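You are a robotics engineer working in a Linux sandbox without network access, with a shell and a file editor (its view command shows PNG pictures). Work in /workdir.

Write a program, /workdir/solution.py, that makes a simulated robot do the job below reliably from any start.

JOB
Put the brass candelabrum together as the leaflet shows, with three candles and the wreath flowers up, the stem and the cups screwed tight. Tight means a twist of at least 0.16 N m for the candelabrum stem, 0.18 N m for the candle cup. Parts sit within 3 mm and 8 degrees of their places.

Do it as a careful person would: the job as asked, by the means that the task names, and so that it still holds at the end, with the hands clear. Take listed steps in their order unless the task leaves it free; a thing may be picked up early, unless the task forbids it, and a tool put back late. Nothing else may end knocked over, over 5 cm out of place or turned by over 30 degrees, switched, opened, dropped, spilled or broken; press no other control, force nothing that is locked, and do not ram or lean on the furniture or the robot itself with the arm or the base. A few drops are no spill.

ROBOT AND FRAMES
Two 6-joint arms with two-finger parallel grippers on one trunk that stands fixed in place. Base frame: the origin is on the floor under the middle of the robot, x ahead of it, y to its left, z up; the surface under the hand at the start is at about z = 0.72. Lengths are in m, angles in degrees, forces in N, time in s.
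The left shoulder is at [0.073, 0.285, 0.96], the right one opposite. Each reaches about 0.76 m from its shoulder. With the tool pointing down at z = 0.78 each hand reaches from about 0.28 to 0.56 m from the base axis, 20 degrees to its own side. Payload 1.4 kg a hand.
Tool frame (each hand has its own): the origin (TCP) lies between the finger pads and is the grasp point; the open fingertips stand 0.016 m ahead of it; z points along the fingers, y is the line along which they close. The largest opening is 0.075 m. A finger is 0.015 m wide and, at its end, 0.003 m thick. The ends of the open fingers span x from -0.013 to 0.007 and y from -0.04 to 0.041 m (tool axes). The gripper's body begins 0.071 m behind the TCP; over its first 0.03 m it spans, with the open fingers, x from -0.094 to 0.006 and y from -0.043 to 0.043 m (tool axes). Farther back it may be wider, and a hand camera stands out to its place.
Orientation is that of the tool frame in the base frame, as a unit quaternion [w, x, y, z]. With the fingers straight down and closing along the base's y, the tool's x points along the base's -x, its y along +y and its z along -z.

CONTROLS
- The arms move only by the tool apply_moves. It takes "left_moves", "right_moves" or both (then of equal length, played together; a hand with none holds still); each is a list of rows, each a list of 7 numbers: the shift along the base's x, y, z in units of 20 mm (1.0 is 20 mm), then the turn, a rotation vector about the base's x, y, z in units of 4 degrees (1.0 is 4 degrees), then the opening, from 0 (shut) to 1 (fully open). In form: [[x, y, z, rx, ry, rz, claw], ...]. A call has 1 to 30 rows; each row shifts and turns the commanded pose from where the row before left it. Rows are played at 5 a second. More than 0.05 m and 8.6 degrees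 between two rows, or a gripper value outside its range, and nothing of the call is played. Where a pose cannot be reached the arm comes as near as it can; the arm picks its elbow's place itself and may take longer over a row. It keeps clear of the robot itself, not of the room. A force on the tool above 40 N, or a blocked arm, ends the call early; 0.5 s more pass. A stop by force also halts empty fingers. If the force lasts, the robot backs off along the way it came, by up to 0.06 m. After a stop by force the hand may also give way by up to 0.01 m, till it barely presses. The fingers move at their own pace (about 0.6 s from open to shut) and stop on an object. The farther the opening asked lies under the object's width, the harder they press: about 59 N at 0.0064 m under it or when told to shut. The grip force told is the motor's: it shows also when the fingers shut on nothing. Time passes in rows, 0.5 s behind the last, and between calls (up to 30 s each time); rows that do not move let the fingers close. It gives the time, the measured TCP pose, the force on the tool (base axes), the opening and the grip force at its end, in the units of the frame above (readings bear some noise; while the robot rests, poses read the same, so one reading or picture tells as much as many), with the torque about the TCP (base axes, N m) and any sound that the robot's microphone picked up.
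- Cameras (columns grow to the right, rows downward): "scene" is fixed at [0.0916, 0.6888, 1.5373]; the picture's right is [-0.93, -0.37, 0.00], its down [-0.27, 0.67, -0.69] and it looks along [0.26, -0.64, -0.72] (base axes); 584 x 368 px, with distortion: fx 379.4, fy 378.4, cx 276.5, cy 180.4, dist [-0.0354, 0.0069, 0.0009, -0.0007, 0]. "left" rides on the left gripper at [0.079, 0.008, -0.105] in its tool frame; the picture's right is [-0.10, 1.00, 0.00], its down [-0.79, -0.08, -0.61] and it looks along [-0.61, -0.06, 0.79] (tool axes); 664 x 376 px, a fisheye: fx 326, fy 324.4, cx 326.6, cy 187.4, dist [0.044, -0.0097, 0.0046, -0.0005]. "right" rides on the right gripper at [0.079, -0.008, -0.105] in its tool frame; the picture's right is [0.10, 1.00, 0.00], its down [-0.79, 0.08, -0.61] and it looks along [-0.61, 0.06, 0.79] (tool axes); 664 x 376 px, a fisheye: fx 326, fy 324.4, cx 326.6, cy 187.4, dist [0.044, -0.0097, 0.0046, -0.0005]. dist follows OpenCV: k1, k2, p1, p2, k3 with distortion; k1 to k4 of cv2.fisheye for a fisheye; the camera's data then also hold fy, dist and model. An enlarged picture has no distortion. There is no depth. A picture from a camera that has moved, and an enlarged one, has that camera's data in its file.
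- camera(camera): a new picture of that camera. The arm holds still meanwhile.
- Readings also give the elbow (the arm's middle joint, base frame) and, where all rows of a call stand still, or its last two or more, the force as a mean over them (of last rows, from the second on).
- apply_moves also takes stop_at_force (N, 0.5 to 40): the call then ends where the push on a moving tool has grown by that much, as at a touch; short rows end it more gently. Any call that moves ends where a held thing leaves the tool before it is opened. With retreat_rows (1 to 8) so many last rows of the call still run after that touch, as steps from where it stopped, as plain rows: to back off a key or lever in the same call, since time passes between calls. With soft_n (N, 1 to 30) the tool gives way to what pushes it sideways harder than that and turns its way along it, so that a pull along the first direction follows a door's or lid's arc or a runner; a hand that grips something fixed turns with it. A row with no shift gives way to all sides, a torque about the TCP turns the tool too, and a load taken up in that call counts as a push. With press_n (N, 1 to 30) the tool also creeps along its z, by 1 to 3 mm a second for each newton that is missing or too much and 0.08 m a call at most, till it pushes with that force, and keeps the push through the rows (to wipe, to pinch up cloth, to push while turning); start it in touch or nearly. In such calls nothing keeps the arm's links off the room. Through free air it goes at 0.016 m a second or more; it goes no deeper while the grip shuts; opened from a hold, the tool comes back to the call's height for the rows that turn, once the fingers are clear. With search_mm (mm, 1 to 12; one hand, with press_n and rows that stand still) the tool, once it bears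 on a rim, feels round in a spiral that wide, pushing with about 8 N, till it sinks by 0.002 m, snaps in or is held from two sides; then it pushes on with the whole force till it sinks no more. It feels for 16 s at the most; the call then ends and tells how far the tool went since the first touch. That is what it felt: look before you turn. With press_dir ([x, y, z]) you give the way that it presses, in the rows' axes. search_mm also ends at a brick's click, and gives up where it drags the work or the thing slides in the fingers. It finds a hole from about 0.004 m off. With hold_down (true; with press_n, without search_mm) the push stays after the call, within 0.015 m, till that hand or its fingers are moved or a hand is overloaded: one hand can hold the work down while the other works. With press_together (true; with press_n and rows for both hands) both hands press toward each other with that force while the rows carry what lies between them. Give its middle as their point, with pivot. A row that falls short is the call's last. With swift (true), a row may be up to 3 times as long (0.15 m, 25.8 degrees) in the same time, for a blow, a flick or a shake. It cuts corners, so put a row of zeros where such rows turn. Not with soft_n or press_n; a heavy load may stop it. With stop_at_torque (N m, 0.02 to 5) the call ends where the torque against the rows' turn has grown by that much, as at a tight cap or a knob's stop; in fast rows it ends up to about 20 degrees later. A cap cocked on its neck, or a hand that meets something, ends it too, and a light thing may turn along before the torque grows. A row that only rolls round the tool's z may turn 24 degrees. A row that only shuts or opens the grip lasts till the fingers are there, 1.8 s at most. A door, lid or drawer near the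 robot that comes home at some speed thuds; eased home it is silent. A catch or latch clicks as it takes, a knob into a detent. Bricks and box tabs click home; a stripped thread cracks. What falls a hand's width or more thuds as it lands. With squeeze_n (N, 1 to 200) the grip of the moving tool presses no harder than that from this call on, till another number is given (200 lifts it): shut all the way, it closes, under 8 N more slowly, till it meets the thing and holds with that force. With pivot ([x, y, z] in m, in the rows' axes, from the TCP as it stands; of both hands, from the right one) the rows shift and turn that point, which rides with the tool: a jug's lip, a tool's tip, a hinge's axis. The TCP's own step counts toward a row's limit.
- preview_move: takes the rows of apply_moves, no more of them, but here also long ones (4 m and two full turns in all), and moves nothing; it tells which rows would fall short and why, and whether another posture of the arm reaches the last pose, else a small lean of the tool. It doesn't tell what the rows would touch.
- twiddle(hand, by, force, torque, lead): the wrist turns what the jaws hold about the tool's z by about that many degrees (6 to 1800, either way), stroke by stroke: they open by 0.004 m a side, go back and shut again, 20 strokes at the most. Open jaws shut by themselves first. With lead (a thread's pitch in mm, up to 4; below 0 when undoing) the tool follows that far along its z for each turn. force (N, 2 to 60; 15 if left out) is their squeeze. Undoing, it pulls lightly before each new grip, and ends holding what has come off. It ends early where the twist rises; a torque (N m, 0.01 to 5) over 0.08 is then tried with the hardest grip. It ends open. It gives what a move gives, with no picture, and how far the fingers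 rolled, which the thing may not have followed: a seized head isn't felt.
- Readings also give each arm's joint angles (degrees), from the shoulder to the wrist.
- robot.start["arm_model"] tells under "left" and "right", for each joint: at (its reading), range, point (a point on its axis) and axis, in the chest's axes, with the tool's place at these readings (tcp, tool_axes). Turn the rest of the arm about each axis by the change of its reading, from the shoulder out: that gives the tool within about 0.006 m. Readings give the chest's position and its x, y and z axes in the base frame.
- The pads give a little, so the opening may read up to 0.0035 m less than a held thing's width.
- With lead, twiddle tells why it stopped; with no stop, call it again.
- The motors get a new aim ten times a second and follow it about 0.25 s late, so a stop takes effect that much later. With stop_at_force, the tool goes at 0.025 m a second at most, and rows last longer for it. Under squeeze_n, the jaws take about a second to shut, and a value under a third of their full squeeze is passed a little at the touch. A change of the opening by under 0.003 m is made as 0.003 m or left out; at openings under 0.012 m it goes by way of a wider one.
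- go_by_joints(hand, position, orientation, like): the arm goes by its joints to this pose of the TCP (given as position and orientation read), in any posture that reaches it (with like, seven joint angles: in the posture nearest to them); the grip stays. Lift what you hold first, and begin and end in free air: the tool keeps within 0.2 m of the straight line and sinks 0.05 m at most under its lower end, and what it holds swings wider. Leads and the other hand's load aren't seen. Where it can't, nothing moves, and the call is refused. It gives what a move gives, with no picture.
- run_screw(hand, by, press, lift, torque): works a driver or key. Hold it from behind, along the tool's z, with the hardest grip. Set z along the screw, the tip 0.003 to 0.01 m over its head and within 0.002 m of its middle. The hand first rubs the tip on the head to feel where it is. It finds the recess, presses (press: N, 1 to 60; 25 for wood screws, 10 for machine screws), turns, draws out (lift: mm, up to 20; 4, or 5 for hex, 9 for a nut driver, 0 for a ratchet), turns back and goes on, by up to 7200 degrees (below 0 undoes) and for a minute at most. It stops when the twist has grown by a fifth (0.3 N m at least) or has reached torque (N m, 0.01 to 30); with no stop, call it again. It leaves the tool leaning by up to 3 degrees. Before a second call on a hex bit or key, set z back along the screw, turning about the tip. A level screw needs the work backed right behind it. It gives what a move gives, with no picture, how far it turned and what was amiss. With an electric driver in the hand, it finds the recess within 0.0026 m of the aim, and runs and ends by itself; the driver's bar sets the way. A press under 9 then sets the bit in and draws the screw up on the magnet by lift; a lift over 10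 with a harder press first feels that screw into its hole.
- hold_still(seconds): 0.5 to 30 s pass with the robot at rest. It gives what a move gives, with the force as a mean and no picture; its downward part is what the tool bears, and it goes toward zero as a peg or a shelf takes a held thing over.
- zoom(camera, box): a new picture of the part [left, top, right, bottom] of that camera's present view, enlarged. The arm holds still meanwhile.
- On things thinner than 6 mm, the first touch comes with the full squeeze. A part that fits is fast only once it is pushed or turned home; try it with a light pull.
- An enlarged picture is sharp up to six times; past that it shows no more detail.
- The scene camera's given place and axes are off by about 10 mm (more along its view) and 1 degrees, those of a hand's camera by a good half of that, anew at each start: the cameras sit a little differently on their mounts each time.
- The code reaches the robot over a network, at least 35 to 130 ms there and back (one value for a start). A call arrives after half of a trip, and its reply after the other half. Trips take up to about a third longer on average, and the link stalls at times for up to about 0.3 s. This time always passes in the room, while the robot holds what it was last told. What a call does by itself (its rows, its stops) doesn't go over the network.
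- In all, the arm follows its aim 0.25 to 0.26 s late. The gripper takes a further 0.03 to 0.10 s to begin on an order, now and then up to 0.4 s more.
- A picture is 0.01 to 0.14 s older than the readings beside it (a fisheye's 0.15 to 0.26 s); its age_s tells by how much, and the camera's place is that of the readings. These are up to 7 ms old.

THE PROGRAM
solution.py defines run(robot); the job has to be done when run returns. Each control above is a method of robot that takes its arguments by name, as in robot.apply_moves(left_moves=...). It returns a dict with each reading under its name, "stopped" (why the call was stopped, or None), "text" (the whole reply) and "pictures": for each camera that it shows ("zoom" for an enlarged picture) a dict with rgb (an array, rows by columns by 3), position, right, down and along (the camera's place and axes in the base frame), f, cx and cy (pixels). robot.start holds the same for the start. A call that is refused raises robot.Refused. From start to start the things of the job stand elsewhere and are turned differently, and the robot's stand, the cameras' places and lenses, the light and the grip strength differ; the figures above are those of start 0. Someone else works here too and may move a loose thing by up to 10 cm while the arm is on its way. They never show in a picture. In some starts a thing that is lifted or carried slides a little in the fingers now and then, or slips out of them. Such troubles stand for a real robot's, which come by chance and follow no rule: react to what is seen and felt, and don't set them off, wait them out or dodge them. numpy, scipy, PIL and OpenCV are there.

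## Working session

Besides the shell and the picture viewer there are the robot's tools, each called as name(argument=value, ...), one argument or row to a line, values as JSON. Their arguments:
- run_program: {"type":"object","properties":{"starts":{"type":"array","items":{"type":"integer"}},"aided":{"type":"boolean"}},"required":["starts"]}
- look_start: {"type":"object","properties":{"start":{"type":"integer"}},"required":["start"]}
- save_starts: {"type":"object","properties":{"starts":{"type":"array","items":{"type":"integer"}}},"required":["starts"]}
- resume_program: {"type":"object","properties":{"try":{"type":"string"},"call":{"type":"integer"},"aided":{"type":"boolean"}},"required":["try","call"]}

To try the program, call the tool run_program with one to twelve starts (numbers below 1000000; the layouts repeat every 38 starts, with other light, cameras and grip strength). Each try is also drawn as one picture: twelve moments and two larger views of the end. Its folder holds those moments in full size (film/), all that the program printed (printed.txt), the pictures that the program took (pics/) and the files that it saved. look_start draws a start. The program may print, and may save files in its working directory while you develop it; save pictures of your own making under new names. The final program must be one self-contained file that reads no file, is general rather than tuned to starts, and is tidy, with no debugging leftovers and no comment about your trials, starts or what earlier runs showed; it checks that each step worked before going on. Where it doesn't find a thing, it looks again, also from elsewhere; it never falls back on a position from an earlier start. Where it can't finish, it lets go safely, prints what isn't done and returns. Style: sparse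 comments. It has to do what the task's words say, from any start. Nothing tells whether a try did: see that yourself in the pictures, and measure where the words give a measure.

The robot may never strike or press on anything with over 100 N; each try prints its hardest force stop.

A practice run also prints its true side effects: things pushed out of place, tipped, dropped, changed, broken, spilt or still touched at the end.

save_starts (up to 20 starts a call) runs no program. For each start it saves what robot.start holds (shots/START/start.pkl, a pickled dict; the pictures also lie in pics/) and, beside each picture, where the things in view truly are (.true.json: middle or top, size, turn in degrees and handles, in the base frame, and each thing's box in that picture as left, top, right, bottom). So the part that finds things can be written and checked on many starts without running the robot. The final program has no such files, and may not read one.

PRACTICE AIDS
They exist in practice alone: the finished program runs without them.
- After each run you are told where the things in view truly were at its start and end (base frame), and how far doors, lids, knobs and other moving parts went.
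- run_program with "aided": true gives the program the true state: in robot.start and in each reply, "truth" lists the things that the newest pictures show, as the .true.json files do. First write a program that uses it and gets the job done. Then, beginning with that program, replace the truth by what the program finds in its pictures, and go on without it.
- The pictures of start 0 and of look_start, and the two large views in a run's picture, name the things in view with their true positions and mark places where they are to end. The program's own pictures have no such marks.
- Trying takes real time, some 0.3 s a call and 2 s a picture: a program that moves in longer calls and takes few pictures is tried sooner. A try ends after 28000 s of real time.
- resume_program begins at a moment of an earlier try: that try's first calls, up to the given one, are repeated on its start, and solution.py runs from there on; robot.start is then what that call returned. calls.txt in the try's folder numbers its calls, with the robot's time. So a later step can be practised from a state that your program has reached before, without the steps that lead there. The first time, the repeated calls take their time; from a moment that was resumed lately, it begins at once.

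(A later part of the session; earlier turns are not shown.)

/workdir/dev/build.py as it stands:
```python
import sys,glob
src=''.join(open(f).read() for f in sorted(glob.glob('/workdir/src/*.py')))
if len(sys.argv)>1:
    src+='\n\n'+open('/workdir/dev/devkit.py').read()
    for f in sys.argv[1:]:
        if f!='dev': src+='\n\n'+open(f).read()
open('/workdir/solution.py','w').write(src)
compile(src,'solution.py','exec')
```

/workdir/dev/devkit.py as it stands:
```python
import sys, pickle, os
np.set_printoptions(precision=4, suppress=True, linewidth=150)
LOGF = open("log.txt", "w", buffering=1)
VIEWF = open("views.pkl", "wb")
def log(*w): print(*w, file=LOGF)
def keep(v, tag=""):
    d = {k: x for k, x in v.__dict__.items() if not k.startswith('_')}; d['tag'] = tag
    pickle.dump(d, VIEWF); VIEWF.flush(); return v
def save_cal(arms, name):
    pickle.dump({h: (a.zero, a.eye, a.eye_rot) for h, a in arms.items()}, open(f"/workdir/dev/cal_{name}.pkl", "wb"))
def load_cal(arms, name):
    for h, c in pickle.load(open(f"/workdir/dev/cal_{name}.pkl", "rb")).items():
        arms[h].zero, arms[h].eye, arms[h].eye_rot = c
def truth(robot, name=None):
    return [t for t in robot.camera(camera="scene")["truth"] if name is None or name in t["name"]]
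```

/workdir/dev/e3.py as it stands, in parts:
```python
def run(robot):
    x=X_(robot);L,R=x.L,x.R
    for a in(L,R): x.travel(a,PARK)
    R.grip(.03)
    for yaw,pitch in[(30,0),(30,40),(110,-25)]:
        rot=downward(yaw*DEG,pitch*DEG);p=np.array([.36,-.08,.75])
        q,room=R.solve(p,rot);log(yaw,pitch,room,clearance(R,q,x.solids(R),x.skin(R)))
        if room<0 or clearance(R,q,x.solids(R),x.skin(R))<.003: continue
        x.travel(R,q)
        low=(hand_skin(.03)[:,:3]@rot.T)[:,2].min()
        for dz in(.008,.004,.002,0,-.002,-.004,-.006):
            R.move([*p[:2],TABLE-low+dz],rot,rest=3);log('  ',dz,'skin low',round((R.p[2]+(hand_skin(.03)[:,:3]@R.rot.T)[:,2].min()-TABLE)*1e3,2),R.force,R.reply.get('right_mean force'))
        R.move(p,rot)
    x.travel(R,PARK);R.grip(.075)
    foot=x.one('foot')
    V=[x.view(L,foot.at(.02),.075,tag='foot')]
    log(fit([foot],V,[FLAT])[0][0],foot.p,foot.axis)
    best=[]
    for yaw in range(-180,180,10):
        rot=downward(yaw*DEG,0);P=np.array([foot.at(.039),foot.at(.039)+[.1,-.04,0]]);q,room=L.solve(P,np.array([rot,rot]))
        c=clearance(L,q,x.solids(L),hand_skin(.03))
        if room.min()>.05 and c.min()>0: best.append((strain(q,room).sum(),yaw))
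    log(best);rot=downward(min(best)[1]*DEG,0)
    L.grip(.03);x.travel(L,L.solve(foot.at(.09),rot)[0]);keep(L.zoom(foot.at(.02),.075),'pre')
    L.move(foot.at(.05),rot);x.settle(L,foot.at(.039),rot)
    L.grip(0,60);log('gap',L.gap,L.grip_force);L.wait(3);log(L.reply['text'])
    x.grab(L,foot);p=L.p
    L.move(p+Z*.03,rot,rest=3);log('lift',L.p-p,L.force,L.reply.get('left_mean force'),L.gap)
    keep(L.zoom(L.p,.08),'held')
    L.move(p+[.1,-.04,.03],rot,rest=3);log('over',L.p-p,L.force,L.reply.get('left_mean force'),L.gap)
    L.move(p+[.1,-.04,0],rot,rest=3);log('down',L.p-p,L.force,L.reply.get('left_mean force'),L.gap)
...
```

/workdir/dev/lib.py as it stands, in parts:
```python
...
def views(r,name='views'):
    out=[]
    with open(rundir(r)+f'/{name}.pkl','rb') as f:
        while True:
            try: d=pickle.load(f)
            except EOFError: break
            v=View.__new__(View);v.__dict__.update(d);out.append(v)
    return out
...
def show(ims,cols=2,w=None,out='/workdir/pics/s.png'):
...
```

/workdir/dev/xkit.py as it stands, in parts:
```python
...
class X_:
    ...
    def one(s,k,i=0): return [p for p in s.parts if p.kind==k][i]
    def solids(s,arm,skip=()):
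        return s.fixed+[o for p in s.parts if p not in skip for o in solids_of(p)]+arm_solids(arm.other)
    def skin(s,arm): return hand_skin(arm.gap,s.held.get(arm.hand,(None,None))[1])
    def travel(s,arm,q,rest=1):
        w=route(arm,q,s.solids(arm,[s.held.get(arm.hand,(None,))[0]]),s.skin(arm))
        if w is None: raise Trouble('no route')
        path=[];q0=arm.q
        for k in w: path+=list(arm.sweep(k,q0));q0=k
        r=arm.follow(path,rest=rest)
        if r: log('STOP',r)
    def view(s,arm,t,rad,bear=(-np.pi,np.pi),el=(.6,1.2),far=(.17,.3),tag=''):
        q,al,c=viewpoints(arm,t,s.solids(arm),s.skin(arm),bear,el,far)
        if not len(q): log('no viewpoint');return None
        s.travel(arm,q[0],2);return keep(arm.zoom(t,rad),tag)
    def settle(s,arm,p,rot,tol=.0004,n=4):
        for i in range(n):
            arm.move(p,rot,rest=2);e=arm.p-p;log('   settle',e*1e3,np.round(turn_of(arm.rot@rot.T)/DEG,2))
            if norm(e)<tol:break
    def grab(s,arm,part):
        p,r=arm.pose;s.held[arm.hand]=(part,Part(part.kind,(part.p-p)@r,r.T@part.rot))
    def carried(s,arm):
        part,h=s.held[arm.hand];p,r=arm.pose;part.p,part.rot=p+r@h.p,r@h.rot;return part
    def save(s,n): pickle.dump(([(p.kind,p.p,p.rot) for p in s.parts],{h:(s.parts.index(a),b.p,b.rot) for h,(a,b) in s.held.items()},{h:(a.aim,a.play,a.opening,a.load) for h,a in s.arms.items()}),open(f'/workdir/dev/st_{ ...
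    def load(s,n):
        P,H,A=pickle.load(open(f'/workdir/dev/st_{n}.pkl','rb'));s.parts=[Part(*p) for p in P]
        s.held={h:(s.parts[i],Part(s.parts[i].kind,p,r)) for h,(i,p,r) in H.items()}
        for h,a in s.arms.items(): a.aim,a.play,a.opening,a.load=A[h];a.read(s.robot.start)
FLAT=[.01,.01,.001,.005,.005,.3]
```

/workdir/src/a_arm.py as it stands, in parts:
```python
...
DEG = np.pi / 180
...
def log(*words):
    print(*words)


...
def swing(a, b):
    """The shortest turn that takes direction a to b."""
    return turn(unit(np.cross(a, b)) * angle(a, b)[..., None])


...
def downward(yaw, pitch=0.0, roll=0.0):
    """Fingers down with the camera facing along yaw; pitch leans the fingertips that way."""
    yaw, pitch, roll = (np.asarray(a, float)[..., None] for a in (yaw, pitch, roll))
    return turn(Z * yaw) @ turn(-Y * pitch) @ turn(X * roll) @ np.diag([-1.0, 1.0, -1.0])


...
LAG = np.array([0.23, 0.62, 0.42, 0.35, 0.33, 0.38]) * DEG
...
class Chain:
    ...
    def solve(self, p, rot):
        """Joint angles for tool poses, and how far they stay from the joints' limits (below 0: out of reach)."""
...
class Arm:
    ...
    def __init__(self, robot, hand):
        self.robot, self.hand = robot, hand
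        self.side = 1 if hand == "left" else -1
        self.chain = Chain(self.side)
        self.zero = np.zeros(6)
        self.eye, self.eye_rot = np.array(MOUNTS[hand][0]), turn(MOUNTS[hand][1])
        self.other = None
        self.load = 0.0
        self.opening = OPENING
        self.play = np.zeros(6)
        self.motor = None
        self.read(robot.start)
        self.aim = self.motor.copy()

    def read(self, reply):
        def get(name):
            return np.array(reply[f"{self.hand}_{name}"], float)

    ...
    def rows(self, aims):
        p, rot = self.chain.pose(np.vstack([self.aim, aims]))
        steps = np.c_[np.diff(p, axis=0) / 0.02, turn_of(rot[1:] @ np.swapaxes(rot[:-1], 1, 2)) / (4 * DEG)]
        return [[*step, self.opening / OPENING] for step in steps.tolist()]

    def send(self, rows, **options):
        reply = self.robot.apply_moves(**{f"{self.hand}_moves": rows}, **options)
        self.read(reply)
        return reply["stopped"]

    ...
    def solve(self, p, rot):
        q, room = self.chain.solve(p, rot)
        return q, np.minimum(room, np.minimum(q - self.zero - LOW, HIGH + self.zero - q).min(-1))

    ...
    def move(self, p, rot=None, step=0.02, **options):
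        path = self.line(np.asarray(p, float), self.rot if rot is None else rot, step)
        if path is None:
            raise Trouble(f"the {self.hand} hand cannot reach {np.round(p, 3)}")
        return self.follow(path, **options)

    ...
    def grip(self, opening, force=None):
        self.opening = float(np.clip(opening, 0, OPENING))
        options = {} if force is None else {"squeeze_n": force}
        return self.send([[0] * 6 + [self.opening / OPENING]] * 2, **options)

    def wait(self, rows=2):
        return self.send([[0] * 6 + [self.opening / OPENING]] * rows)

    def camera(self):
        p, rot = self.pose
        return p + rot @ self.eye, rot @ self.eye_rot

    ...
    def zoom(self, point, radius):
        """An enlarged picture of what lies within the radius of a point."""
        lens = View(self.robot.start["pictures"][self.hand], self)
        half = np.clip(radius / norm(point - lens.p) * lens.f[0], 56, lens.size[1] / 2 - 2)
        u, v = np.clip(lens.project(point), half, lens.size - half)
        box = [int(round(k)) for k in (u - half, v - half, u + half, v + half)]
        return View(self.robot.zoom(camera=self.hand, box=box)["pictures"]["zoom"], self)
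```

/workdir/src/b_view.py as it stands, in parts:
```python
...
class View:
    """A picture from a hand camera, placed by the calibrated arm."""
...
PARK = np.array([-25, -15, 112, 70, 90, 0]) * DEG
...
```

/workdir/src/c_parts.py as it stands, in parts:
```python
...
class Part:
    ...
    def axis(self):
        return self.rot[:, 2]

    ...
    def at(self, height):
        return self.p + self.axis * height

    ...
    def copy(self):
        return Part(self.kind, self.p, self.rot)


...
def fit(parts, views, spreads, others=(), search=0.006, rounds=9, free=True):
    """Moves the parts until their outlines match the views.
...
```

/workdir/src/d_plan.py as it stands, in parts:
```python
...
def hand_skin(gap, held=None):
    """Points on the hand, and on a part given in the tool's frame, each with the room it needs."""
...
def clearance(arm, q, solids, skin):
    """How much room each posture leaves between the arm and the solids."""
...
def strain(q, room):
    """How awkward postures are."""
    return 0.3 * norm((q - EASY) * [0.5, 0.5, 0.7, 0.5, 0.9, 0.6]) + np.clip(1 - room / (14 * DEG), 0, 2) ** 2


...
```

```bash
cd /workdir && cat runs/012_start1/log.txt; python3 - <<'E'
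exec(open('/workdir/dev/lib.py').read())
import sys;sys.path.insert(0,'dev');import lay
names={}
for s in range(40):
    for t in lay.truth(s): names.setdefault(t['name'],[]).append((s,t))
for n,l in names.items():
    t=l[0][1];print(n,len(l),l[0][0],t['centre'],t['size'],t['yaw'],t['foot_top_z'])
E
```

```text
30 0 0.8086702326080364 0.014000000000529256
   0.008 skin low 7.95 [-2.7 -1.8  1.3] [-3.47, -1.75, 1.26]
   0.004 skin low 3.93 [0.1 0.7 1.6] [-0.27, 0.53, 1.7]
   0.002 skin low 1.73 [-0.3 -1.   1.4] [-0.8, -0.93, 1.63]
   0 skin low -1.09 [-2.1 -2.9  1.2] [-3.6, -3.18, 1.7]
   -0.002 skin low -2.07 [1.2 1.4 1.3] [2.66, 1.05, 1.67]
   -0.004 skin low -2.07 [-1.  -1.8  3.3] [-1.14, -1.76, 3.02]
   -0.006 skin low -2.27 [-2.  -0.3  2.9] [-2.35, -0.88, 4.47]
30 40 0.42953957358040906 0.012367032476353956
   0.008 skin low 7.81 [-1.3 -2.8  1.4] [-1.65, -2.04, 1.74]
   0.004 skin low 3.72 [-2.6 -1.1  1.9] [-2.43, -1.08, 2.84]
   0.002 skin low 1.38 [ 0.1 -0.3  1.6] [0.53, 0.42, 2.44]
   0 skin low -1.61 [-0.5  0.   2.4] [-0.24, 0.26, 2.05]
   -0.002 skin low -1.08 [-1.5 -1.7  2.9] [-0.84, -2.12, 2.25]
   -0.004 skin low -2.76 [-0.7 -1.8  1.5] [-0.72, -1.42, 2.28]
   -0.006 skin low -3.88 [-2.  -1.7  3.2] [-2.27, -2.85, 3.6]
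110 -25 0.6091512247308197 0.013714910147945458
   0.008 skin low 6.51 [0.3 1.3 1.4] [0.17, 0.75, 1.62]
   0.004 skin low 3.41 [-2.5 -2.9  1.5] [-2.74, -3.35, 1.8]
   0.002 skin low 1.86 [-2.5 -1.9  1.5] [-2.64, -2.76, 1.85]
   0 skin low -0.24 [-2.8 -2.4  1.8] [-2.91, -3.15, 1.99]
   -0.002 skin low -0.73 [-0.5  0.1  2.3] [-0.4, -0.03, 2.21]
   -0.004 skin low -0.76 [1.5 0.3 2.3] [1.16, 0.61, 3.27]
   -0.006 skin low -0.94 [-1.2 -0.4  5. ] [-1.09, 0.51, 4.61]
0.9088235294117647 [0.2281 0.0202 0.7187] [0.0127 0.0019 0.9999]
[]
candelabrum foot 40 0 [0.481, -0.039, 0.738] [0.124, 0.124, 0.036] -4.0 [0.72, 0.756]
box wreath 40 0 [0.356, 0.254, 0.73] [0.12, 0.12, 0.021] 133.0 [0.72, 0.741]
cross arm 40 0 [0.349, 0.418, 0.771] [0.198, 0.026, 0.062] 6.0 [0.74, 0.802]
drip pan 120 0 [0.22, -0.347, 0.726] [0.054, 0.051, 0.012] 90.0 [0.72, 0.732]
table candle 120 0 [0.492, -0.188, 0.783] [0.022, 0.022, 0.115] -81.0 [0.726, 0.841]
candelabrum stem 40 0 [0.338, 0.089, 0.734] [0.029, 0.029, 0.104] -93.0 [0.72, 0.749]
candle cup 120 0 [0.392, -0.195, 0.734] [0.029, 0.029, 0.036] 175.0 [0.72, 0.749]
drip pan board 36 0 [0.31, -0.245, 0.731] [0.23, 0.05, 0.022] -90.0 [0.72, 0.742]
candle block 34 0 [0.504, -0.262, 0.733] [0.21, 0.05, 0.026] -81.0 [0.72, 0.746]
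rattle leaflet 12 0 [0.671, -0.21, 0.853] [0.42, 0.193, 0.265] 90.0 [0.72, 0.985]
branch stand 18 2 [0.398, 0.378, 0.759] [0.08, 0.14, 0.078] -90.0 [0.72, 0.798]
candelabrum leaflet 3 4 [0.659, 0.312, 0.853] [0.42, 0.193, 0.265] -89.0 [0.72, 0.985]
fork 7 7 [0.246, -0.551, 0.766] [0.195, 0.025, 0.012] 0.0 [0.76, 0.772]
soup plate 4 7 [0.288, -0.748, 0.784] [0.216, 0.205, 0.04] -109.0 [0.764, 0.804]
glass charger plate 3 7 [0.29, -0.75, 0.77] [0.334, 0.318, 0.021] -50.0 [0.76, 0.781]
grooved post 2 19 [0.37, 0.47, 0.784] [0.02, 0.02, 0.116] 0.0 [0.726, 0.842]
side pane 1 19 [0.472, 0.488, 0.775] [0.085, 0.003, 0.098] -90.0 [0.726, 0.824]
```

```bash
cd /workdir && python3 - <<'E'
s=open('dev/e3.py').read()
a=s.index('    R.grip(.03)');b=s.index("    foot=x.one")
s=s[:a]+s[b:]
s=s.replace('foot.at(.039)','foot.at(.0395)').replace("c.min()>0:","c.min()>-.002:").replace("log(best);","log(best[:3]);")
s+='''
    stem=x.one('stem')
    V=[x.view(L,stem.at(.05),.065,tag='stem')]
    log(fit([stem],V,[[.01,.01,.001,.005,.005,.3]])[0][0],stem.p,stem.axis)
    yaw=np.arctan2(-stem.axis[1],-stem.axis[0])
    L.grip(.05)
    for tilt in(45,40,35,30):
        rot=downward(yaw,tilt*DEG);p=stem.at(.036)+Z*.0025
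        q,room=L.solve(p,rot);c=clearance(L,q,x.solids(L),x.skin(L));log(tilt,q/DEG,room,c)
        if room>0 and c>-.0015: break
    x.travel(L,L.solve(p+Z*.05,rot)[0],2)
    V=[keep(L.zoom(stem.at(.05),.065),'pre')];log(fit([stem],V,[[.01,.01,.001,.005,.005,.3]])[0][0],stem.p,stem.axis)
    p=stem.at(.036)+Z*.0025;rot=downward(np.arctan2(-stem.axis[1],-stem.axis[0]),tilt*DEG)
    L.move(p+Z*.008,rot);x.settle(L,p,rot,n=2)
    L.grip(0,60);log('gap',L.gap,L.grip_force);x.grab(L,stem)
    L.move(p+Z*.07,rot,rest=3);log('lift',L.force,L.gap)
    x.carried(L);log(stem.p,stem.axis)
    V=[keep(L.zoom(stem.at(.04),.065),'held')];log(fit([stem],V,[[.003]*3+[.05]*3])[0][0],stem.p,stem.axis)
    x.save('stem')
'''
open('dev/e3.py','w').write(s)
E
python3 dev/build.py dev/xkit.py dev/e3.py
```

```text
(no output)
```

run_program(
  starts=[1],
)

```text
start 1: the program ran to its end; ended at 47 s after 32 calls; force stops 0; side effects: none; picture: runs/013_start1/film.png
truly, at the start (base frame, m): candelabrum foot middle [0.232, 0.021, 0.738], turned 5.0 degrees; box wreath middle [0.407, 0.115, 0.73], turned -168.0 degrees; cross arm middle [0.447, 0.319, 0.771], turned -17.0 degrees; drip pan middle [0.406, -0.298, 0.726], turned -157.0 degrees; table candle middle [0.498, -0.189, 0.783], turned -82.0 degrees; drip pan middle [0.236, -0.103, 0.726], turned 114.0 degrees; table candle middle [0.508, -0.263, 0.783], turned -82.0 degrees; drip pan middle [0.241, -0.301, 0.726], turned -116.0 degrees; table candle middle [0.519, -0.337, 0.783], turned -82.0 degrees; candelabrum stem middle [0.278, 0.26, 0.734], turned 150.0 degrees; candle cup middle [0.226, -0.218, 0.734], turned -113.0 degrees; candle cup middle [0.232, -0.409, 0.734], turned 61.0 degrees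; candle cup middle [0.456, -0.412, 0.734], turned -166.0 degrees; drip pan board middle [0.31, -0.295, 0.731], turned -90.0 degrees; candle block middle [0.508, -0.263, 0.733], turned -82.0 degrees; rattle leaflet middle [0.671, -0.26, 0.853], turned 90.0 degrees
truly, at the end (base frame, m): candelabrum foot middle [0.327, -0.018, 0.738], turned 4.0 degrees; box wreath middle [0.407, 0.115, 0.73], turned -168.0 degrees; cross arm middle [0.447, 0.319, 0.771], turned -17.0 degrees; drip pan middle [0.406, -0.298, 0.726], turned -157.0 degrees; table candle middle [0.498, -0.189, 0.783], turned -82.0 degrees; drip pan middle [0.236, -0.103, 0.726], turned 114.0 degrees; table candle middle [0.508, -0.263, 0.783], turned -82.0 degrees; drip pan middle [0.241, -0.301, 0.726], turned -116.0 degrees; table candle middle [0.519, -0.337, 0.783], turned -82.0 degrees; candelabrum stem middle [0.278, 0.26, 0.734], turned 150.0 degrees; candle cup middle [0.226, -0.218, 0.734], turned -113.0 degrees; candle cup middle [0.232, -0.409, 0.734], turned 61.0 degrees; candle cup middle [0.456, -0.412, 0.734], turned -166.0 degrees; branch stand middle [0.447, 0.319, 0.759], turned -107.0 degrees; grooved post middle [0.32, 0.52, 0.784], turned 0.0 degrees; drip pan board middle [0.31, -0.295, 0.731], turned -90.0 degrees
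```

```bash
cd /workdir && cat runs/013_start1/log.txt | cut -c1-600; python3 - <<'E'
exec(open('/workdir/dev/lib.py').read())
V=views('013');print([v.tag for v in V])
show([v.rgb for v in V],4,400)
E
```

```text
0.9311926605504587 [0.2282 0.0202 0.7189] [0.0114 0.001  0.9999]
[(np.float64(0.3894964645620266), -100), (np.float64(0.352541112308087), -90), (np.float64(0.32187544427386305), -80)]
   settle [-0.1688  0.0503 -0.9984] [0.33 0.03 0.23]
   settle [-0.8508  1.6152 -3.2027] [0.23 0.01 0.15]
   settle [-1.4377  2.757  -2.7548] [0.54 0.18 0.1 ]
   settle [-1.1161  1.5389 -2.286 ] [0.31 0.26 0.14]
gap 0.0249 60.0
time: 23.7
left_position: [0.2316, 0.021, 0.7599]
left_orientation: [0.004, 0.65, 0.76, 0.005]
left_contact_force: [-0.7, -0.5, -1.0]
left_mean force: [-0.9, 0.45, -0.11]
left_torque: [0.06, -0.17, 0.0]
left_finger_gap: 0.0249
left_grasp_force: 60.2
left_joint angles: [61.3, 37.5, 0.0, 108.5, 33.8, 90.6, -19.8]
left_elbow: [0.1469, 0.1419, 1.17]
right_position: [0.2537, -0.3917, 1.0043]
right_orientation: [0.112, 0.214, 0.97, -0.033]
right_contact_force: [1.7, 0.8, 2.0]
right_mean force: [2.33, 0.05, 1.8]
right_torque: [0.04, 0.03, -0.04]
right_finger_gap: 0.075
right_grasp_force: 0.1
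right_joint angles: [-24.6, -15.0, 0.0, 111.2, 70.5, 90.9, 0.2]
right_elbow: [0.0161, -0.2801, 1.2149]
left joints allow a turn about the tool's z of: [20.0, -140.0]
chest position: [0.0001, -0.0001, 0.9601]
chest axes: [[1.0, 0.0, 0.0], [0.0, 1.0, 0.0], [0.0, 0.0, 1.0]]
lift [-0.0028  0.0016  0.0177] [-0.1  0.6 -8.9] [-0.31, -0.01, -9.89] 0.0069
over [ 0.0954 -0.0357  0.0133] [-1.4  0.8 -7.9] [-4.04, 4.49, -7.33] 0.0066
down [ 0.0963 -0.0375  0.009 ] [ 1.4 -2.   4.3] [1.62, -1.78, 4.31] 0.0069
0.9846547314578005 [ 0.3227 -0.0187  0.7196] [ 0.0203 -0.0029  0.9998]
0.8371335504885994 [0.3201 0.2329 0.7337] [-0.8636  0.5041 -0.0006]
45 [  2.0025  30.2181 174.3682 -65.957   70.432  -20.8213] -0.16415358636590138 -0.015338681026334497
40 [  4.1727  22.9234 171.0952 -51.0175  73.5724 -20.5716] -0.10702939120823585 -0.0068968404637290166
35 [  6.1257  18.7989 167.25   -38.6246  76.4288 -20.1663] -0.03991818328160912 -0.019079391546347246
30 [  7.8724  16.9968 163.0308 -28.12    79.015  -19.6458] 0.03372222722331575 -0.03141710879293615
0.8717948717948718 [0.3204 0.2327 0.733 ] [-0.8682  0.4961  0.0007]
   settle [ 2.4188 -0.6707 56.402 ] [0.45 0.97 1.32]
   settle [-1.2211 -0.1218 65.3114] [0.43 0.82 1.29]
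gap 0.0 45.9
lift [-1.4 -0.8 -2.7] 0.0
[0.3257 0.2323 0.7779] [-0.8648  0.5016 -0.0231]
0.0650887573964497 [0.3298 0.2333 0.7811] [-0.8752  0.473  -0.1018]
['foot', 'pre', 'held', 'after', 'stem', 'pre', 'held']
```

View /workdir/pics/s.png

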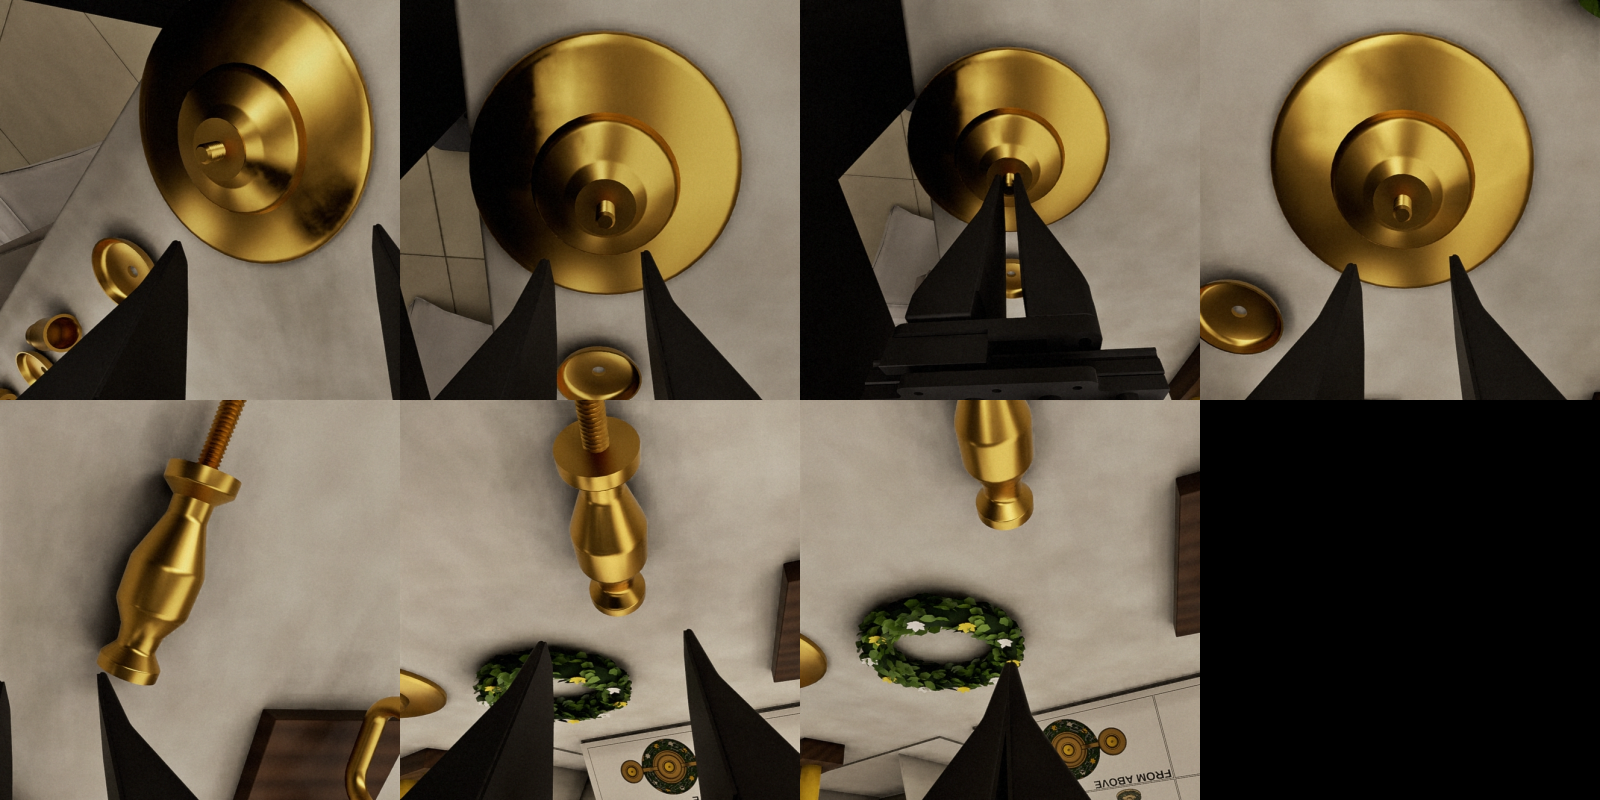

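```bash
cd /workdir && cat > dev/e4.py <<'E'
def run(robot):
    x=X_(robot);L,R=x.L,x.R
    for a in(L,R): x.travel(a,PARK)
    D=[]
    def put(aims,tag):
        R.send(R.rows(np.atleast_2d(aims)));R.aim=np.atleast_2d(aims)[-1].copy();D.append((tag,R.aim.copy(),R.motor.copy()))
    x.travel(R,R.solve(np.array([.34,-.05,.88]),downward(40*DEG,20*DEG))[0],2)
    q0=R.motor.copy();put([q0],'0')
    for k in list(range(1,16))+list(range(14,-16,-1)): put([q0+k*.1*DEG],'stair')
    for rep in range(3):
      for d in(1,-1):
        for size,n in[(1.5,1),(1.5,4),(3,4),(3,10)]:
            a=q0+rep*.3*DEG;put([a-d*size*DEG]*2,'back');put(np.linspace(R.aim,a,n+1)[1:],f'app{d}_{size}_{n}')
    for rep in range(6):
        a=q0+np.random.default_rng(rep).normal(0,.5*DEG,6)
        put([a+LAG*s for s in(2,-1.7,1.4,-1.2,1,-.8,.6,-.4,.2,0)],'degauss')
    pickle.dump(D,open('D.pkl','wb'))
E
python3 dev/build.py dev/xkit.py dev/e4.py
```

```text
(no output)
```

run_program(
  starts=[1],
)

```text
start 1: the program crashed; ended at 52 s after 54 calls; force stops 0; side effects: none; picture: runs/014_start1/film.png
truly, at the start (base frame, m): candelabrum foot middle [0.232, 0.021, 0.738], turned 5.0 degrees; box wreath middle [0.407, 0.115, 0.73], turned -168.0 degrees; cross arm middle [0.447, 0.319, 0.771], turned -17.0 degrees; drip pan middle [0.406, -0.298, 0.726], turned -157.0 degrees; table candle middle [0.498, -0.189, 0.783], turned -82.0 degrees; drip pan middle [0.236, -0.103, 0.726], turned 114.0 degrees; table candle middle [0.508, -0.263, 0.783], turned -82.0 degrees; drip pan middle [0.241, -0.301, 0.726], turned -116.0 degrees; table candle middle [0.519, -0.337, 0.783], turned -82.0 degrees; candelabrum stem middle [0.278, 0.26, 0.734], turned 150.0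 degrees; candle cup middle [0.226, -0.218, 0.734], turned -113.0 degrees; candle cup middle [0.232, -0.409, 0.734], turned 61.0 degrees; candle cup middle [0.456, -0.412, 0.734], turned -166.0 degrees; drip pan board middle [0.31, -0.295, 0.731], turned -90.0 degrees; candle block middle [0.508, -0.263, 0.733], turned -82.0 degrees; rattle leaflet middle [0.671, -0.26, 0.853], turned 90.0 degrees
truly, at the end (base frame, m): candelabrum foot middle [0.232, 0.021, 0.738], turned 5.0 degrees; box wreath middle [0.407, 0.115, 0.73], turned -168.0 degrees; cross arm middle [0.447, 0.319, 0.771], turned -17.0 degrees; drip pan middle [0.406, -0.298, 0.726], turned -157.0 degrees; table candle middle [0.498, -0.189, 0.783], turned -82.0 degrees; drip pan middle [0.236, -0.103, 0.726], turned 114.0 degrees; table candle middle [0.508, -0.263, 0.783], turned -82.0 degrees; drip pan middle [0.241, -0.301, 0.726], turned -116.0 degrees; table candle middle [0.519, -0.337, 0.783], turned -82.0 degrees; candelabrum stem middle [0.278, 0.26, 0.734], turned 150.0 degrees; candle cup middle [0.226, -0.218, 0.734], turned -113.0 degrees; candle cup middle [0.232, -0.409, 0.734], turned 61.0 degrees; candle cup middle [0.456, -0.412, 0.734], turned -166.0 degrees; grooved post middle [0.32, 0.52, 0.784], turned 0.0 degrees; drip pan board middle [0.31, -0.295, 0.731], turned -90.0 degrees; grooved post middle [0.32, 0.58, 0.784], turned 90.0 degrees
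Traceback (most recent call last):
  File "solution.py", line 954, in run
    a=q0+rep*.3*DEG;put([a-d*size*DEG]*2,'back');put(np.linspace(R.aim,a,n+1)[1:],f'app{d}_{size}_{n}')
                    ~~~^^^^^^^^^^^^^^^^^^^^^^^^^
  File "solution.py", line 947, in put
    R.send(R.rows(np.atleast_2d(aims)));R.aim=np.atleast_2d(aims)[-1].copy();D.append((tag,R.aim.copy(),R.motor.copy()))
    ~~~~~~^^^^^^^^^^^^^^^^^^^^^^^^^^^^^
  File "solution.py", line 203, in send
    reply = self.robot.apply_moves(**{f"{self.hand}_moves": rows}, **options)
Refused: row 1 steps farther than a row can; nothing moved
```

```bash
cd /workdir && python3 - <<'E'
import pickle,numpy as np,glob
np.set_printoptions(precision=2,suppress=True,linewidth=150)
D=pickle.load(open(sorted(glob.glob('runs/*/D.pkl'))[-1],'rb'))
q0=D[0][1];print(np.degrees(q0))
for t,a,m in D:
    if t in('0','stair'): print(t,np.degrees(a-q0)[0].round(2),np.degrees(m-q0))
for t in sorted({d[0] for d in D if d[0][:3] in('app','deg')}):
    e=np.degrees([m-a for k,a,m in D if k==t]);print(t,e.mean(0),e.std(0))
E
```

```text
Traceback (most recent call last):
  File "<stdin>", line 3, in <module>
IndexError: list index out of range
```

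```bash
cd /workdir && sed -i 's/R.send(R.rows(np.atleast_2d(aims)))/R.send(R.rows(R.spread(np.atleast_2d(aims))))/' dev/e4.py && python3 dev/build.py dev/xkit.py dev/e4.py
```

```text
(no output)
```

run_program(
  starts=[1],
)

```text
start 1: the program ran to its end; ended at 127 s after 103 calls; force stops 0; side effects: none; picture: runs/015_start1/film.png
truly, at the start (base frame, m): candelabrum foot middle [0.232, 0.021, 0.738], turned 5.0 degrees; box wreath middle [0.407, 0.115, 0.73], turned -168.0 degrees; cross arm middle [0.447, 0.319, 0.771], turned -17.0 degrees; drip pan middle [0.406, -0.298, 0.726], turned -157.0 degrees; table candle middle [0.498, -0.189, 0.783], turned -82.0 degrees; drip pan middle [0.236, -0.103, 0.726], turned 114.0 degrees; table candle middle [0.508, -0.263, 0.783], turned -82.0 degrees; drip pan middle [0.241, -0.301, 0.726], turned -116.0 degrees; table candle middle [0.519, -0.337, 0.783], turned -82.0 degrees; candelabrum stem middle [0.278, 0.26, 0.734], turned 150.0 degrees; candle cup middle [0.226, -0.218, 0.734], turned -113.0 degrees; candle cup middle [0.232, -0.409, 0.734], turned 61.0 degrees; candle cup middle [0.456, -0.412, 0.734], turned -166.0 degrees; drip pan board middle [0.31, -0.295, 0.731], turned -90.0 degrees; candle block middle [0.508, -0.263, 0.733], turned -82.0 degrees; rattle leaflet middle [0.671, -0.26, 0.853], turned 90.0 degrees
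truly, at the end (base frame, m): candelabrum foot middle [0.232, 0.021, 0.738], turned 5.0 degrees; box wreath middle [0.407, 0.115, 0.73], turned -168.0 degrees; cross arm middle [0.447, 0.319, 0.771], turned -17.0 degrees; drip pan middle [0.406, -0.298, 0.726], turned -157.0 degrees; table candle middle [0.498, -0.189, 0.783], turned -82.0 degrees; drip pan middle [0.236, -0.103, 0.726], turned 114.0 degrees; table candle middle [0.508, -0.263, 0.783], turned -82.0 degrees; drip pan middle [0.241, -0.301, 0.726], turned -116.0 degrees; table candle middle [0.519, -0.337, 0.783], turned -82.0 degrees; candelabrum stem middle [0.278, 0.26, 0.734], turned 150.0 degrees; candle cup middle [0.226, -0.218, 0.734], turned -113.0 degrees; candle cup middle [0.232, -0.409, 0.734], turned 61.0 degrees; candle cup middle [0.456, -0.412, 0.734], turned -166.0 degrees; grooved post middle [0.32, 0.52, 0.784], turned 0.0 degrees; drip pan board middle [0.31, -0.295, 0.731], turned -90.0 degrees; grooved post middle [0.32, 0.58, 0.784], turned 90.0 degrees
```

```bash
cd /workdir && python3 - <<'E'
import pickle,numpy as np,glob
np.set_printoptions(precision=2,suppress=True,linewidth=150)
D=pickle.load(open(sorted(glob.glob('runs/*/D.pkl'))[-1],'rb'))
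q0=D[0][1];print(np.degrees(q0))
for t,a,m in D:
    if t in('0','stair'): print(np.degrees(a-q0)[0].round(2),np.degrees(m-q0))
for t in sorted({d[0] for d in D if d[0][:3] in('app','deg')}):
    e=np.degrees([m-a for k,a,m in D if k==t]);print(t,e.mean(0),e.std(0))
E
```

```text
[ 42.21  17.06 107.32  35.2   90.99   2.1 ]
0.0 [-0.09 -0.06  0.05 -0.02 -0.11 -0.03]
0.1 [-0.   -0.05  0.05 -0.04  0.01  0.04]
0.2 [-0.01 -0.04  0.08 -0.01 -0.    0.04]
0.3 [-0.02 -0.04  0.09 -0.01  0.    0.04]
0.4 [0.07 0.05 0.08 0.22 0.   0.03]
0.5 [0.15 0.03 0.25 0.21 0.13 0.39]
0.6 [0.19 0.02 0.26 0.19 0.14 0.36]
0.7 [0.2  0.27 0.29 0.49 0.09 0.4 ]
0.8 [0.3  0.3  0.46 0.48 0.1  0.39]
0.9 [0.54 0.34 0.45 0.78 0.59 0.52]
1.0 [0.67 0.37 1.   0.71 0.63 0.65]
1.1 [0.68 0.53 1.   0.93 0.62 0.88]
1.2 [0.8  0.72 0.96 0.97 0.64 0.83]
1.3 [0.78 0.68 1.01 0.91 0.64 0.82]
1.4 [0.99 0.85 0.98 1.28 1.21 1.07]
1.5 [1.05 0.87 1.07 1.27 1.21 1.1 ]
1.4 [1.16 0.86 1.09 1.38 1.19 1.1 ]
1.3 [1.11 0.86 1.09 1.38 1.18 1.08]
1.2 [1.02 0.94 1.07 1.3  1.21 1.08]
1.1 [1.08 0.94 1.07 1.3  1.22 1.11]
1.0 [1.   0.91 1.06 1.17 1.15 1.07]
0.9 [0.94 0.92 1.07 1.14 1.12 1.1 ]
0.8 [0.86 0.92 1.   1.02 1.13 1.11]
0.7 [0.82 0.92 0.99 1.01 1.11 1.09]
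0.6 [0.81 0.96 0.8  0.61 1.02 0.79]
0.5 [0.77 0.86 0.69 0.69 1.   0.78]
0.4 [0.76 0.86 0.56 0.68 1.02 0.82]
0.3 [0.51 0.84 0.54 0.47 0.92 0.72]
0.2 [0.48 0.85 0.55 0.47 0.92 0.71]
0.1 [0.33 0.75 0.27 0.37 0.82 0.47]
0.0 [0.3  0.79 0.08 0.4  0.83 0.43]
-0.1 [0.09 0.78 0.07 0.39 0.62 0.13]
-0.2 [-0.18  0.65  0.1   0.    0.42  0.08]
-0.3 [-0.29  0.51  0.04 -0.3   0.2  -0.08]
-0.4 [-0.28  0.5  -0.04 -0.31  0.17 -0.08]
-0.5 [-0.44  0.07 -0.17 -0.69 -0.07 -0.28]
-0.6 [-0.42  0.07 -0.17 -0.69 -0.13 -0.32]
-0.7 [-0.48  0.06 -0.23 -0.71 -0.19 -0.29]
-0.8 [-0.51  0.02 -0.53 -0.79 -0.43 -0.62]
-0.9 [-0.6  -0.05 -0.52 -0.8  -0.46 -0.6 ]
-1.0 [-0.89 -0.3  -0.74 -1.1  -0.69 -0.63]
-1.1 [-0.91 -0.28 -0.85 -1.01 -0.69 -0.64]
-1.2 [-0.99 -0.37 -0.83 -1.1  -0.86 -0.78]
-1.3 [-1.15 -0.45 -1.43 -0.92 -0.89 -0.92]
-1.4 [-1.33 -0.66 -1.42 -1.22 -1.14 -1.28]
-1.5 [-1.39 -0.79 -1.42 -1.28 -1.17 -1.25]
app-1_1.5_1 [0.16 0.69 0.48 0.47 0.29 0.27] [0.12 0.2  0.27 0.26 0.15 0.18]
app-1_1.5_4 [0.23 0.75 0.47 0.52 0.42 0.5 ] [0.11 0.15 0.09 0.1  0.08 0.15]
app-1_3_10 [0.16 0.74 0.25 0.51 0.33 0.3 ] [0.1  0.07 0.16 0.02 0.13 0.07]
app-1_3_4 [0.12 0.71 0.42 0.47 0.27 0.37] [0.13 0.11 0.1  0.17 0.09 0.05]
app1_1.5_1 [-0.37 -0.65 -0.64 -0.47 -0.18 -0.32] [0.3  0.16 0.1  0.13 0.06 0.31]
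app1_1.5_4 [-0.28 -0.56 -0.6  -0.35 -0.39 -0.29] [0.06 0.08 0.21 0.17 0.04 0.1 ]
app1_3_10 [-0.26 -0.62 -0.41 -0.38 -0.42 -0.42] [0.09 0.26 0.38 0.27 0.13 0.06]
app1_3_4 [-0.41 -0.58 -0.5  -0.41 -0.46 -0.38] [0.18 0.19 0.26 0.19 0.19 0.11]
degauss [-0.04  0.3  -0.12  0.05  0.15  0.09] [0.09 0.18 0.28 0.25 0.12 0.09]
```

```bash
cd /workdir && cut -c1-60 runs/013_start1/calls.txt | sed -n 15,26p; cat >> dev/xkit.py <<'E'
def rate(x,arm,p,rot,skin,skip=(),lift=.04):
    q,room=arm.solve(p,rot);q2,room2=arm.solve(p+Z*lift,rot);room=np.minimum(room,room2)
    cost=np.full(len(q),np.inf);k=np.flatnonzero(room>2*DEG)
    if len(k):
        c=clearance(arm,q[k],x.solids(arm,skip),skin)
        cost[k]=np.where(c>-.0012,strain(q[k],room[k])+np.clip(1-c/.008,0,2)*.3,np.inf)
    return cost
def pick(x,arm,part,p,rot,gap,force=60,spread=FLAT,load=0):
    arm.grip(gap);x.travel(arm,arm.solve(p+Z*.04,rot)[0],2)
    old=part.copy();V=[keep(arm.zoom(part.at(part.height/2),part.height/2+.02),'pre')];log('pre',fit([part],V,[spread])[0][0],part.p-old.p,part.axis)
    d=swing(old.axis,part.axis);p=part.p+d@(p-old.p);rot=d@rot
    arm.move(p,rot,step=.012,rest=1);log('at',(arm.p-p)*1e3)
    arm.grip(0,force);arm.wait(3);log('gap',arm.gap,arm.grip_force);x.grab(arm,part);arm.load=load
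    arm.move(p+Z*.05,rot,rest=3);log('lift',arm.force,arm.gap,(arm.p-p)*1e3);x.carried(part and arm)
def drop(x,arm,gap):
    x.carried(arm);x.held.pop(arm.hand);arm.load=0;arm.grip(gap)
E
cat > dev/e5.py <<'E'
def run(robot):
    x=X_(robot);L,R=x.L,x.R;x.load('foot');stem,foot=x.one('stem'),x.one('foot')
    V=[x.view(L,stem.at(.05),.065,tag='stem')];log(fit([stem],V,[FLAT])[0][0],stem.p,stem.axis)
    yaw=np.arctan2(-stem.axis[1],-stem.axis[0])
    p=stem.at(.036)+Z*.002;rot=downward(yaw,0)
    log(rate(x,L,p[None],rot[None],hand_skin(.05)))
    pick(x,L,stem,p,rot,.05,load=.2)
    # restage
    p=np.array([.31,.16,.7365]);rot=downward(-95*DEG,0);log(rate(x,L,p[None],rot[None],hand_skin(.05),[stem]))
    x.travel(L,L.solve(p+Z*.04,rot)[0]);L.move(p,rot,step=.012,rest=1);drop(x,L,.05);L.move(p+Z*.05,rot)
    V=[keep(L.zoom(stem.at(.05),.07),'laid')];log(fit([stem],V,[FLAT])[0][0],stem.p,stem.axis)
    yaw=np.arctan2(-stem.axis[1],-stem.axis[0]);res=[]
    for tilt in range(20,60,5):
        p=stem.at(.036)+Z*.003;rot=downward(yaw,tilt*DEG);c=rate(x,L,p[None],rot[None],hand_skin(.05))[0]
        Y_=np.arange(-180,180,10)*DEG;rr=downward(Y_,(tilt-90)*DEG);c2=rate(x,L,np.tile(foot.at(.036+.036),(36,1)),rr,hand_skin(.05),[stem])
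        log(tilt,c,c2.min(),Y_[c2.argmin()]/DEG);res.append((c+c2.min(),tilt,Y_[c2.argmin()]))
    _,tilt,py=min(res);p=stem.at(.036)+Z*.003;rot=downward(yaw,tilt*DEG)
    pick(x,L,stem,p,rot,.05,load=.2)
    def aim(h,off=0*Z):
        held=x.held['left'][1];r=downward(py,(tilt-90)*DEG);r=swing(r@held.axis,Z)@r
        return foot.at(.036+h)+off-r@held.p,r
    x.travel(L,L.solve(*aim(.04))[0]);L.move(*aim(.006),rest=2);x.carried(L)
    side=np.arctan2(L.rot[1,1],L.rot[0,1])
    V=[keep(L.zoom(foot.at(.05),.05),'own')]
    for b in(side,side+np.pi):
        v=x.view(R,foot.at(.05),.06,(b-.7,b+.7),(.15,.6),tag='side')
        if v: V.append(v);break
    log('before',stem.p,stem.axis,foot.p,foot.axis)
    log(fit([stem,foot],V,[[.003]*3+[.05]*3,[.004,.004,.001,.004,.004,.01]]));log(stem.p,stem.axis,foot.p,foot.axis)
    x.grab(L,stem);x.save('over');log('py',py,tilt)
E
python3 dev/build.py dev/xkit.py dev/e5.py
```

```text
15 25.3 s apply_moves
16 25.4 s zoom
17 27.8 s apply_moves
18 29.2 s apply_moves
19 30.8 s apply_moves
20 32.0 s apply_moves
21 32.1 s zoom
22 36.3 s apply_moves
23 36.4 s zoom
24 37.7 s apply_moves
25 40.7 s apply_moves
26 40.8 s zoom
```

resume_program(
  try="013_start1",
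  call=20,
)

```text
start 1: the program crashed; ended at 36 s after 1 calls; force stops 0; side effects: none; picture: runs/016_start1/film.png
truly, at the start (base frame, m): candelabrum foot middle [0.232, 0.021, 0.738], turned 5.0 degrees; box wreath middle [0.407, 0.115, 0.73], turned -168.0 degrees; cross arm middle [0.447, 0.319, 0.771], turned -17.0 degrees; drip pan middle [0.406, -0.298, 0.726], turned -157.0 degrees; table candle middle [0.498, -0.189, 0.783], turned -82.0 degrees; drip pan middle [0.236, -0.103, 0.726], turned 114.0 degrees; table candle middle [0.508, -0.263, 0.783], turned -82.0 degrees; drip pan middle [0.241, -0.301, 0.726], turned -116.0 degrees; table candle middle [0.519, -0.337, 0.783], turned -82.0 degrees; candelabrum stem middle [0.278, 0.26, 0.734], turned 150.0 degrees; candle cup middle [0.226, -0.218, 0.734], turned -113.0 degrees; candle cup middle [0.232, -0.409, 0.734], turned 61.0 degrees; candle cup middle [0.456, -0.412, 0.734], turned -166.0 degrees; drip pan board middle [0.31, -0.295, 0.731], turned -90.0 degrees; candle block middle [0.508, -0.263, 0.733], turned -82.0 degrees; rattle leaflet middle [0.671, -0.26, 0.853], turned 90.0 degrees
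truly, at the end (base frame, m): candelabrum foot middle [0.327, -0.018, 0.738], turned 4.0 degrees; box wreath middle [0.407, 0.115, 0.73], turned -168.0 degrees; cross arm middle [0.447, 0.319, 0.771], turned -17.0 degrees; drip pan middle [0.406, -0.298, 0.726], turned -157.0 degrees; table candle middle [0.498, -0.189, 0.783], turned -82.0 degrees; drip pan middle [0.236, -0.103, 0.726], turned 114.0 degrees; table candle middle [0.508, -0.263, 0.783], turned -82.0 degrees; drip pan middle [0.241, -0.301, 0.726], turned -116.0 degrees; table candle middle [0.519, -0.337, 0.783], turned -82.0 degrees; candelabrum stem middle [0.278, 0.26, 0.734], turned 150.0 degrees; candle cup middle [0.226, -0.218, 0.734], turned -113.0 degrees; candle cup middle [0.232, -0.409, 0.734], turned 61.0 degrees; candle cup middle [0.456, -0.412, 0.734], turned -166.0 degrees; branch stand middle [0.447, 0.319, 0.759], turned -107.0 degrees; drip pan board middle [0.31, -0.295, 0.731], turned -90.0 degrees; grooved post middle [0.32, 0.52, 0.784], turned 0.0 degrees
Traceback (most recent call last):
  File "solution.py", line 960, in run
    V=[x.view(L,stem.at(.05),.065,tag='stem')];log(fit([stem],V,[FLAT])[0][0],stem.p,stem.axis)
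       ~~~~~~^^^^^^^^^^^^^^^^^^^^^^^^^^^^^^^^
  File "solution.py", line 925, in view
    s.travel(arm,q[0],2);return keep(arm.zoom(t,rad),tag)
                                     ~~~~~~~~^^^^^^^
  File "solution.py", line 288, in zoom
    lens = View(self.robot.start["pictures"][self.hand], self)
                ~~~~~~~~~~~~~~~~~~~~~~~~~~~~^^^^^^^^^^^
KeyError: 'left'
```

```bash
cd /workdir && cat > dev/last.py <<'E'
exec(open('/workdir/dev/lib.py').read())
d=sorted(glob.glob('/workdir/runs/*'))[-1];r=os.path.basename(d)[:3];print(d,open(d+'/calls.txt').read().splitlines()[-1])
print('\n'.join(l[:400] for l in open(d+'/log.txt').read().splitlines()))
V=views(r);print([v.tag for v in V])
if V: show([v.rgb for v in V[-int(sys.argv[1]) if len(sys.argv)>1 else -8:]],4,400)
E
python3 dev/last.py
```

```text
/workdir/runs/016_start1 21 36.1 s apply_moves

[]
```

```bash
cd /workdir && python3 - <<'E'
s=open('src/a_arm.py').read()
s=s.replace('View(self.robot.start["pictures"][self.hand], self)','View(self.lens, self)')
s=s.replace('''        self.other = None
''','''        self.lens = robot.start["pictures"].get(hand) or robot.camera(camera=hand)["pictures"][hand]
        self.other = None
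''')
open('src/a_arm.py','w').write(s)
E
python3 dev/build.py dev/xkit.py dev/e5.py
```

```text
(no output)
```

resume_program(
  try="013_start1",
  call=20,
)

```text
start 1: the program crashed; ended at 68 s after 24 calls; force stops 0; side effects: candle stem is still touched; picture: runs/017_start1/film.png
truly, at the start (base frame, m): candelabrum foot middle [0.232, 0.021, 0.738], turned 5.0 degrees; box wreath middle [0.407, 0.115, 0.73], turned -168.0 degrees; cross arm middle [0.447, 0.319, 0.771], turned -17.0 degrees; drip pan middle [0.406, -0.298, 0.726], turned -157.0 degrees; table candle middle [0.498, -0.189, 0.783], turned -82.0 degrees; drip pan middle [0.236, -0.103, 0.726], turned 114.0 degrees; table candle middle [0.508, -0.263, 0.783], turned -82.0 degrees; drip pan middle [0.241, -0.301, 0.726], turned -116.0 degrees; table candle middle [0.519, -0.337, 0.783], turned -82.0 degrees; candelabrum stem middle [0.278, 0.26, 0.734], turned 150.0 degrees; candle cup middle [0.226, -0.218, 0.734], turned -113.0 degrees; candle cup middle [0.232, -0.409, 0.734], turned 61.0 degrees; candle cup middle [0.456, -0.412, 0.734], turned -166.0 degrees; drip pan board middle [0.31, -0.295, 0.731], turned -90.0 degrees; candle block middle [0.508, -0.263, 0.733], turned -82.0 degrees; rattle leaflet middle [0.671, -0.26, 0.853], turned 90.0 degrees
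truly, at the end (base frame, m): candelabrum foot middle [0.327, -0.018, 0.738], turned 4.0 degrees; box wreath middle [0.413, 0.114, 0.73], turned -164.0 degrees; cross arm middle [0.447, 0.319, 0.771], turned -17.0 degrees; drip pan middle [0.406, -0.298, 0.726], turned -157.0 degrees; table candle middle [0.498, -0.189, 0.783], turned -82.0 degrees; drip pan middle [0.236, -0.103, 0.726], turned 114.0 degrees; table candle middle [0.508, -0.263, 0.783], turned -82.0 degrees; drip pan middle [0.241, -0.301, 0.726], turned -116.0 degrees; table candle middle [0.519, -0.337, 0.783], turned -82.0 degrees; candelabrum stem middle [0.37, 0.024, 0.813], turned -174.0 degrees; candle cup middle [0.226, -0.218, 0.734], turned -113.0 degrees; candle cup middle [0.232, -0.409, 0.734], turned 61.0 degrees; candle cup middle [0.456, -0.412, 0.734], turned -166.0 degrees; drip pan board middle [0.31, -0.295, 0.731], turned -90.0 degrees; branch stand middle [0.447, 0.319, 0.759], turned -107.0 degrees; candle block middle [0.508, -0.263, 0.733], turned -82.0 degrees
Traceback (most recent call last):
  File "solution.py", line 980, in run
    x.travel(L,L.solve(*aim(.04))[0]);L.move(*aim(.006),rest=2);x.carried(L)
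                                      ~~~~~~^^^^^^^^^^^^^^^^^^^
  File "solution.py", line 259, in move
    raise Trouble(f"the {self.hand} hand cannot reach {np.round(p, 3)}")
<run_path>.Trouble: the left hand cannot reach [ 0.32  -0.02   0.797]
```

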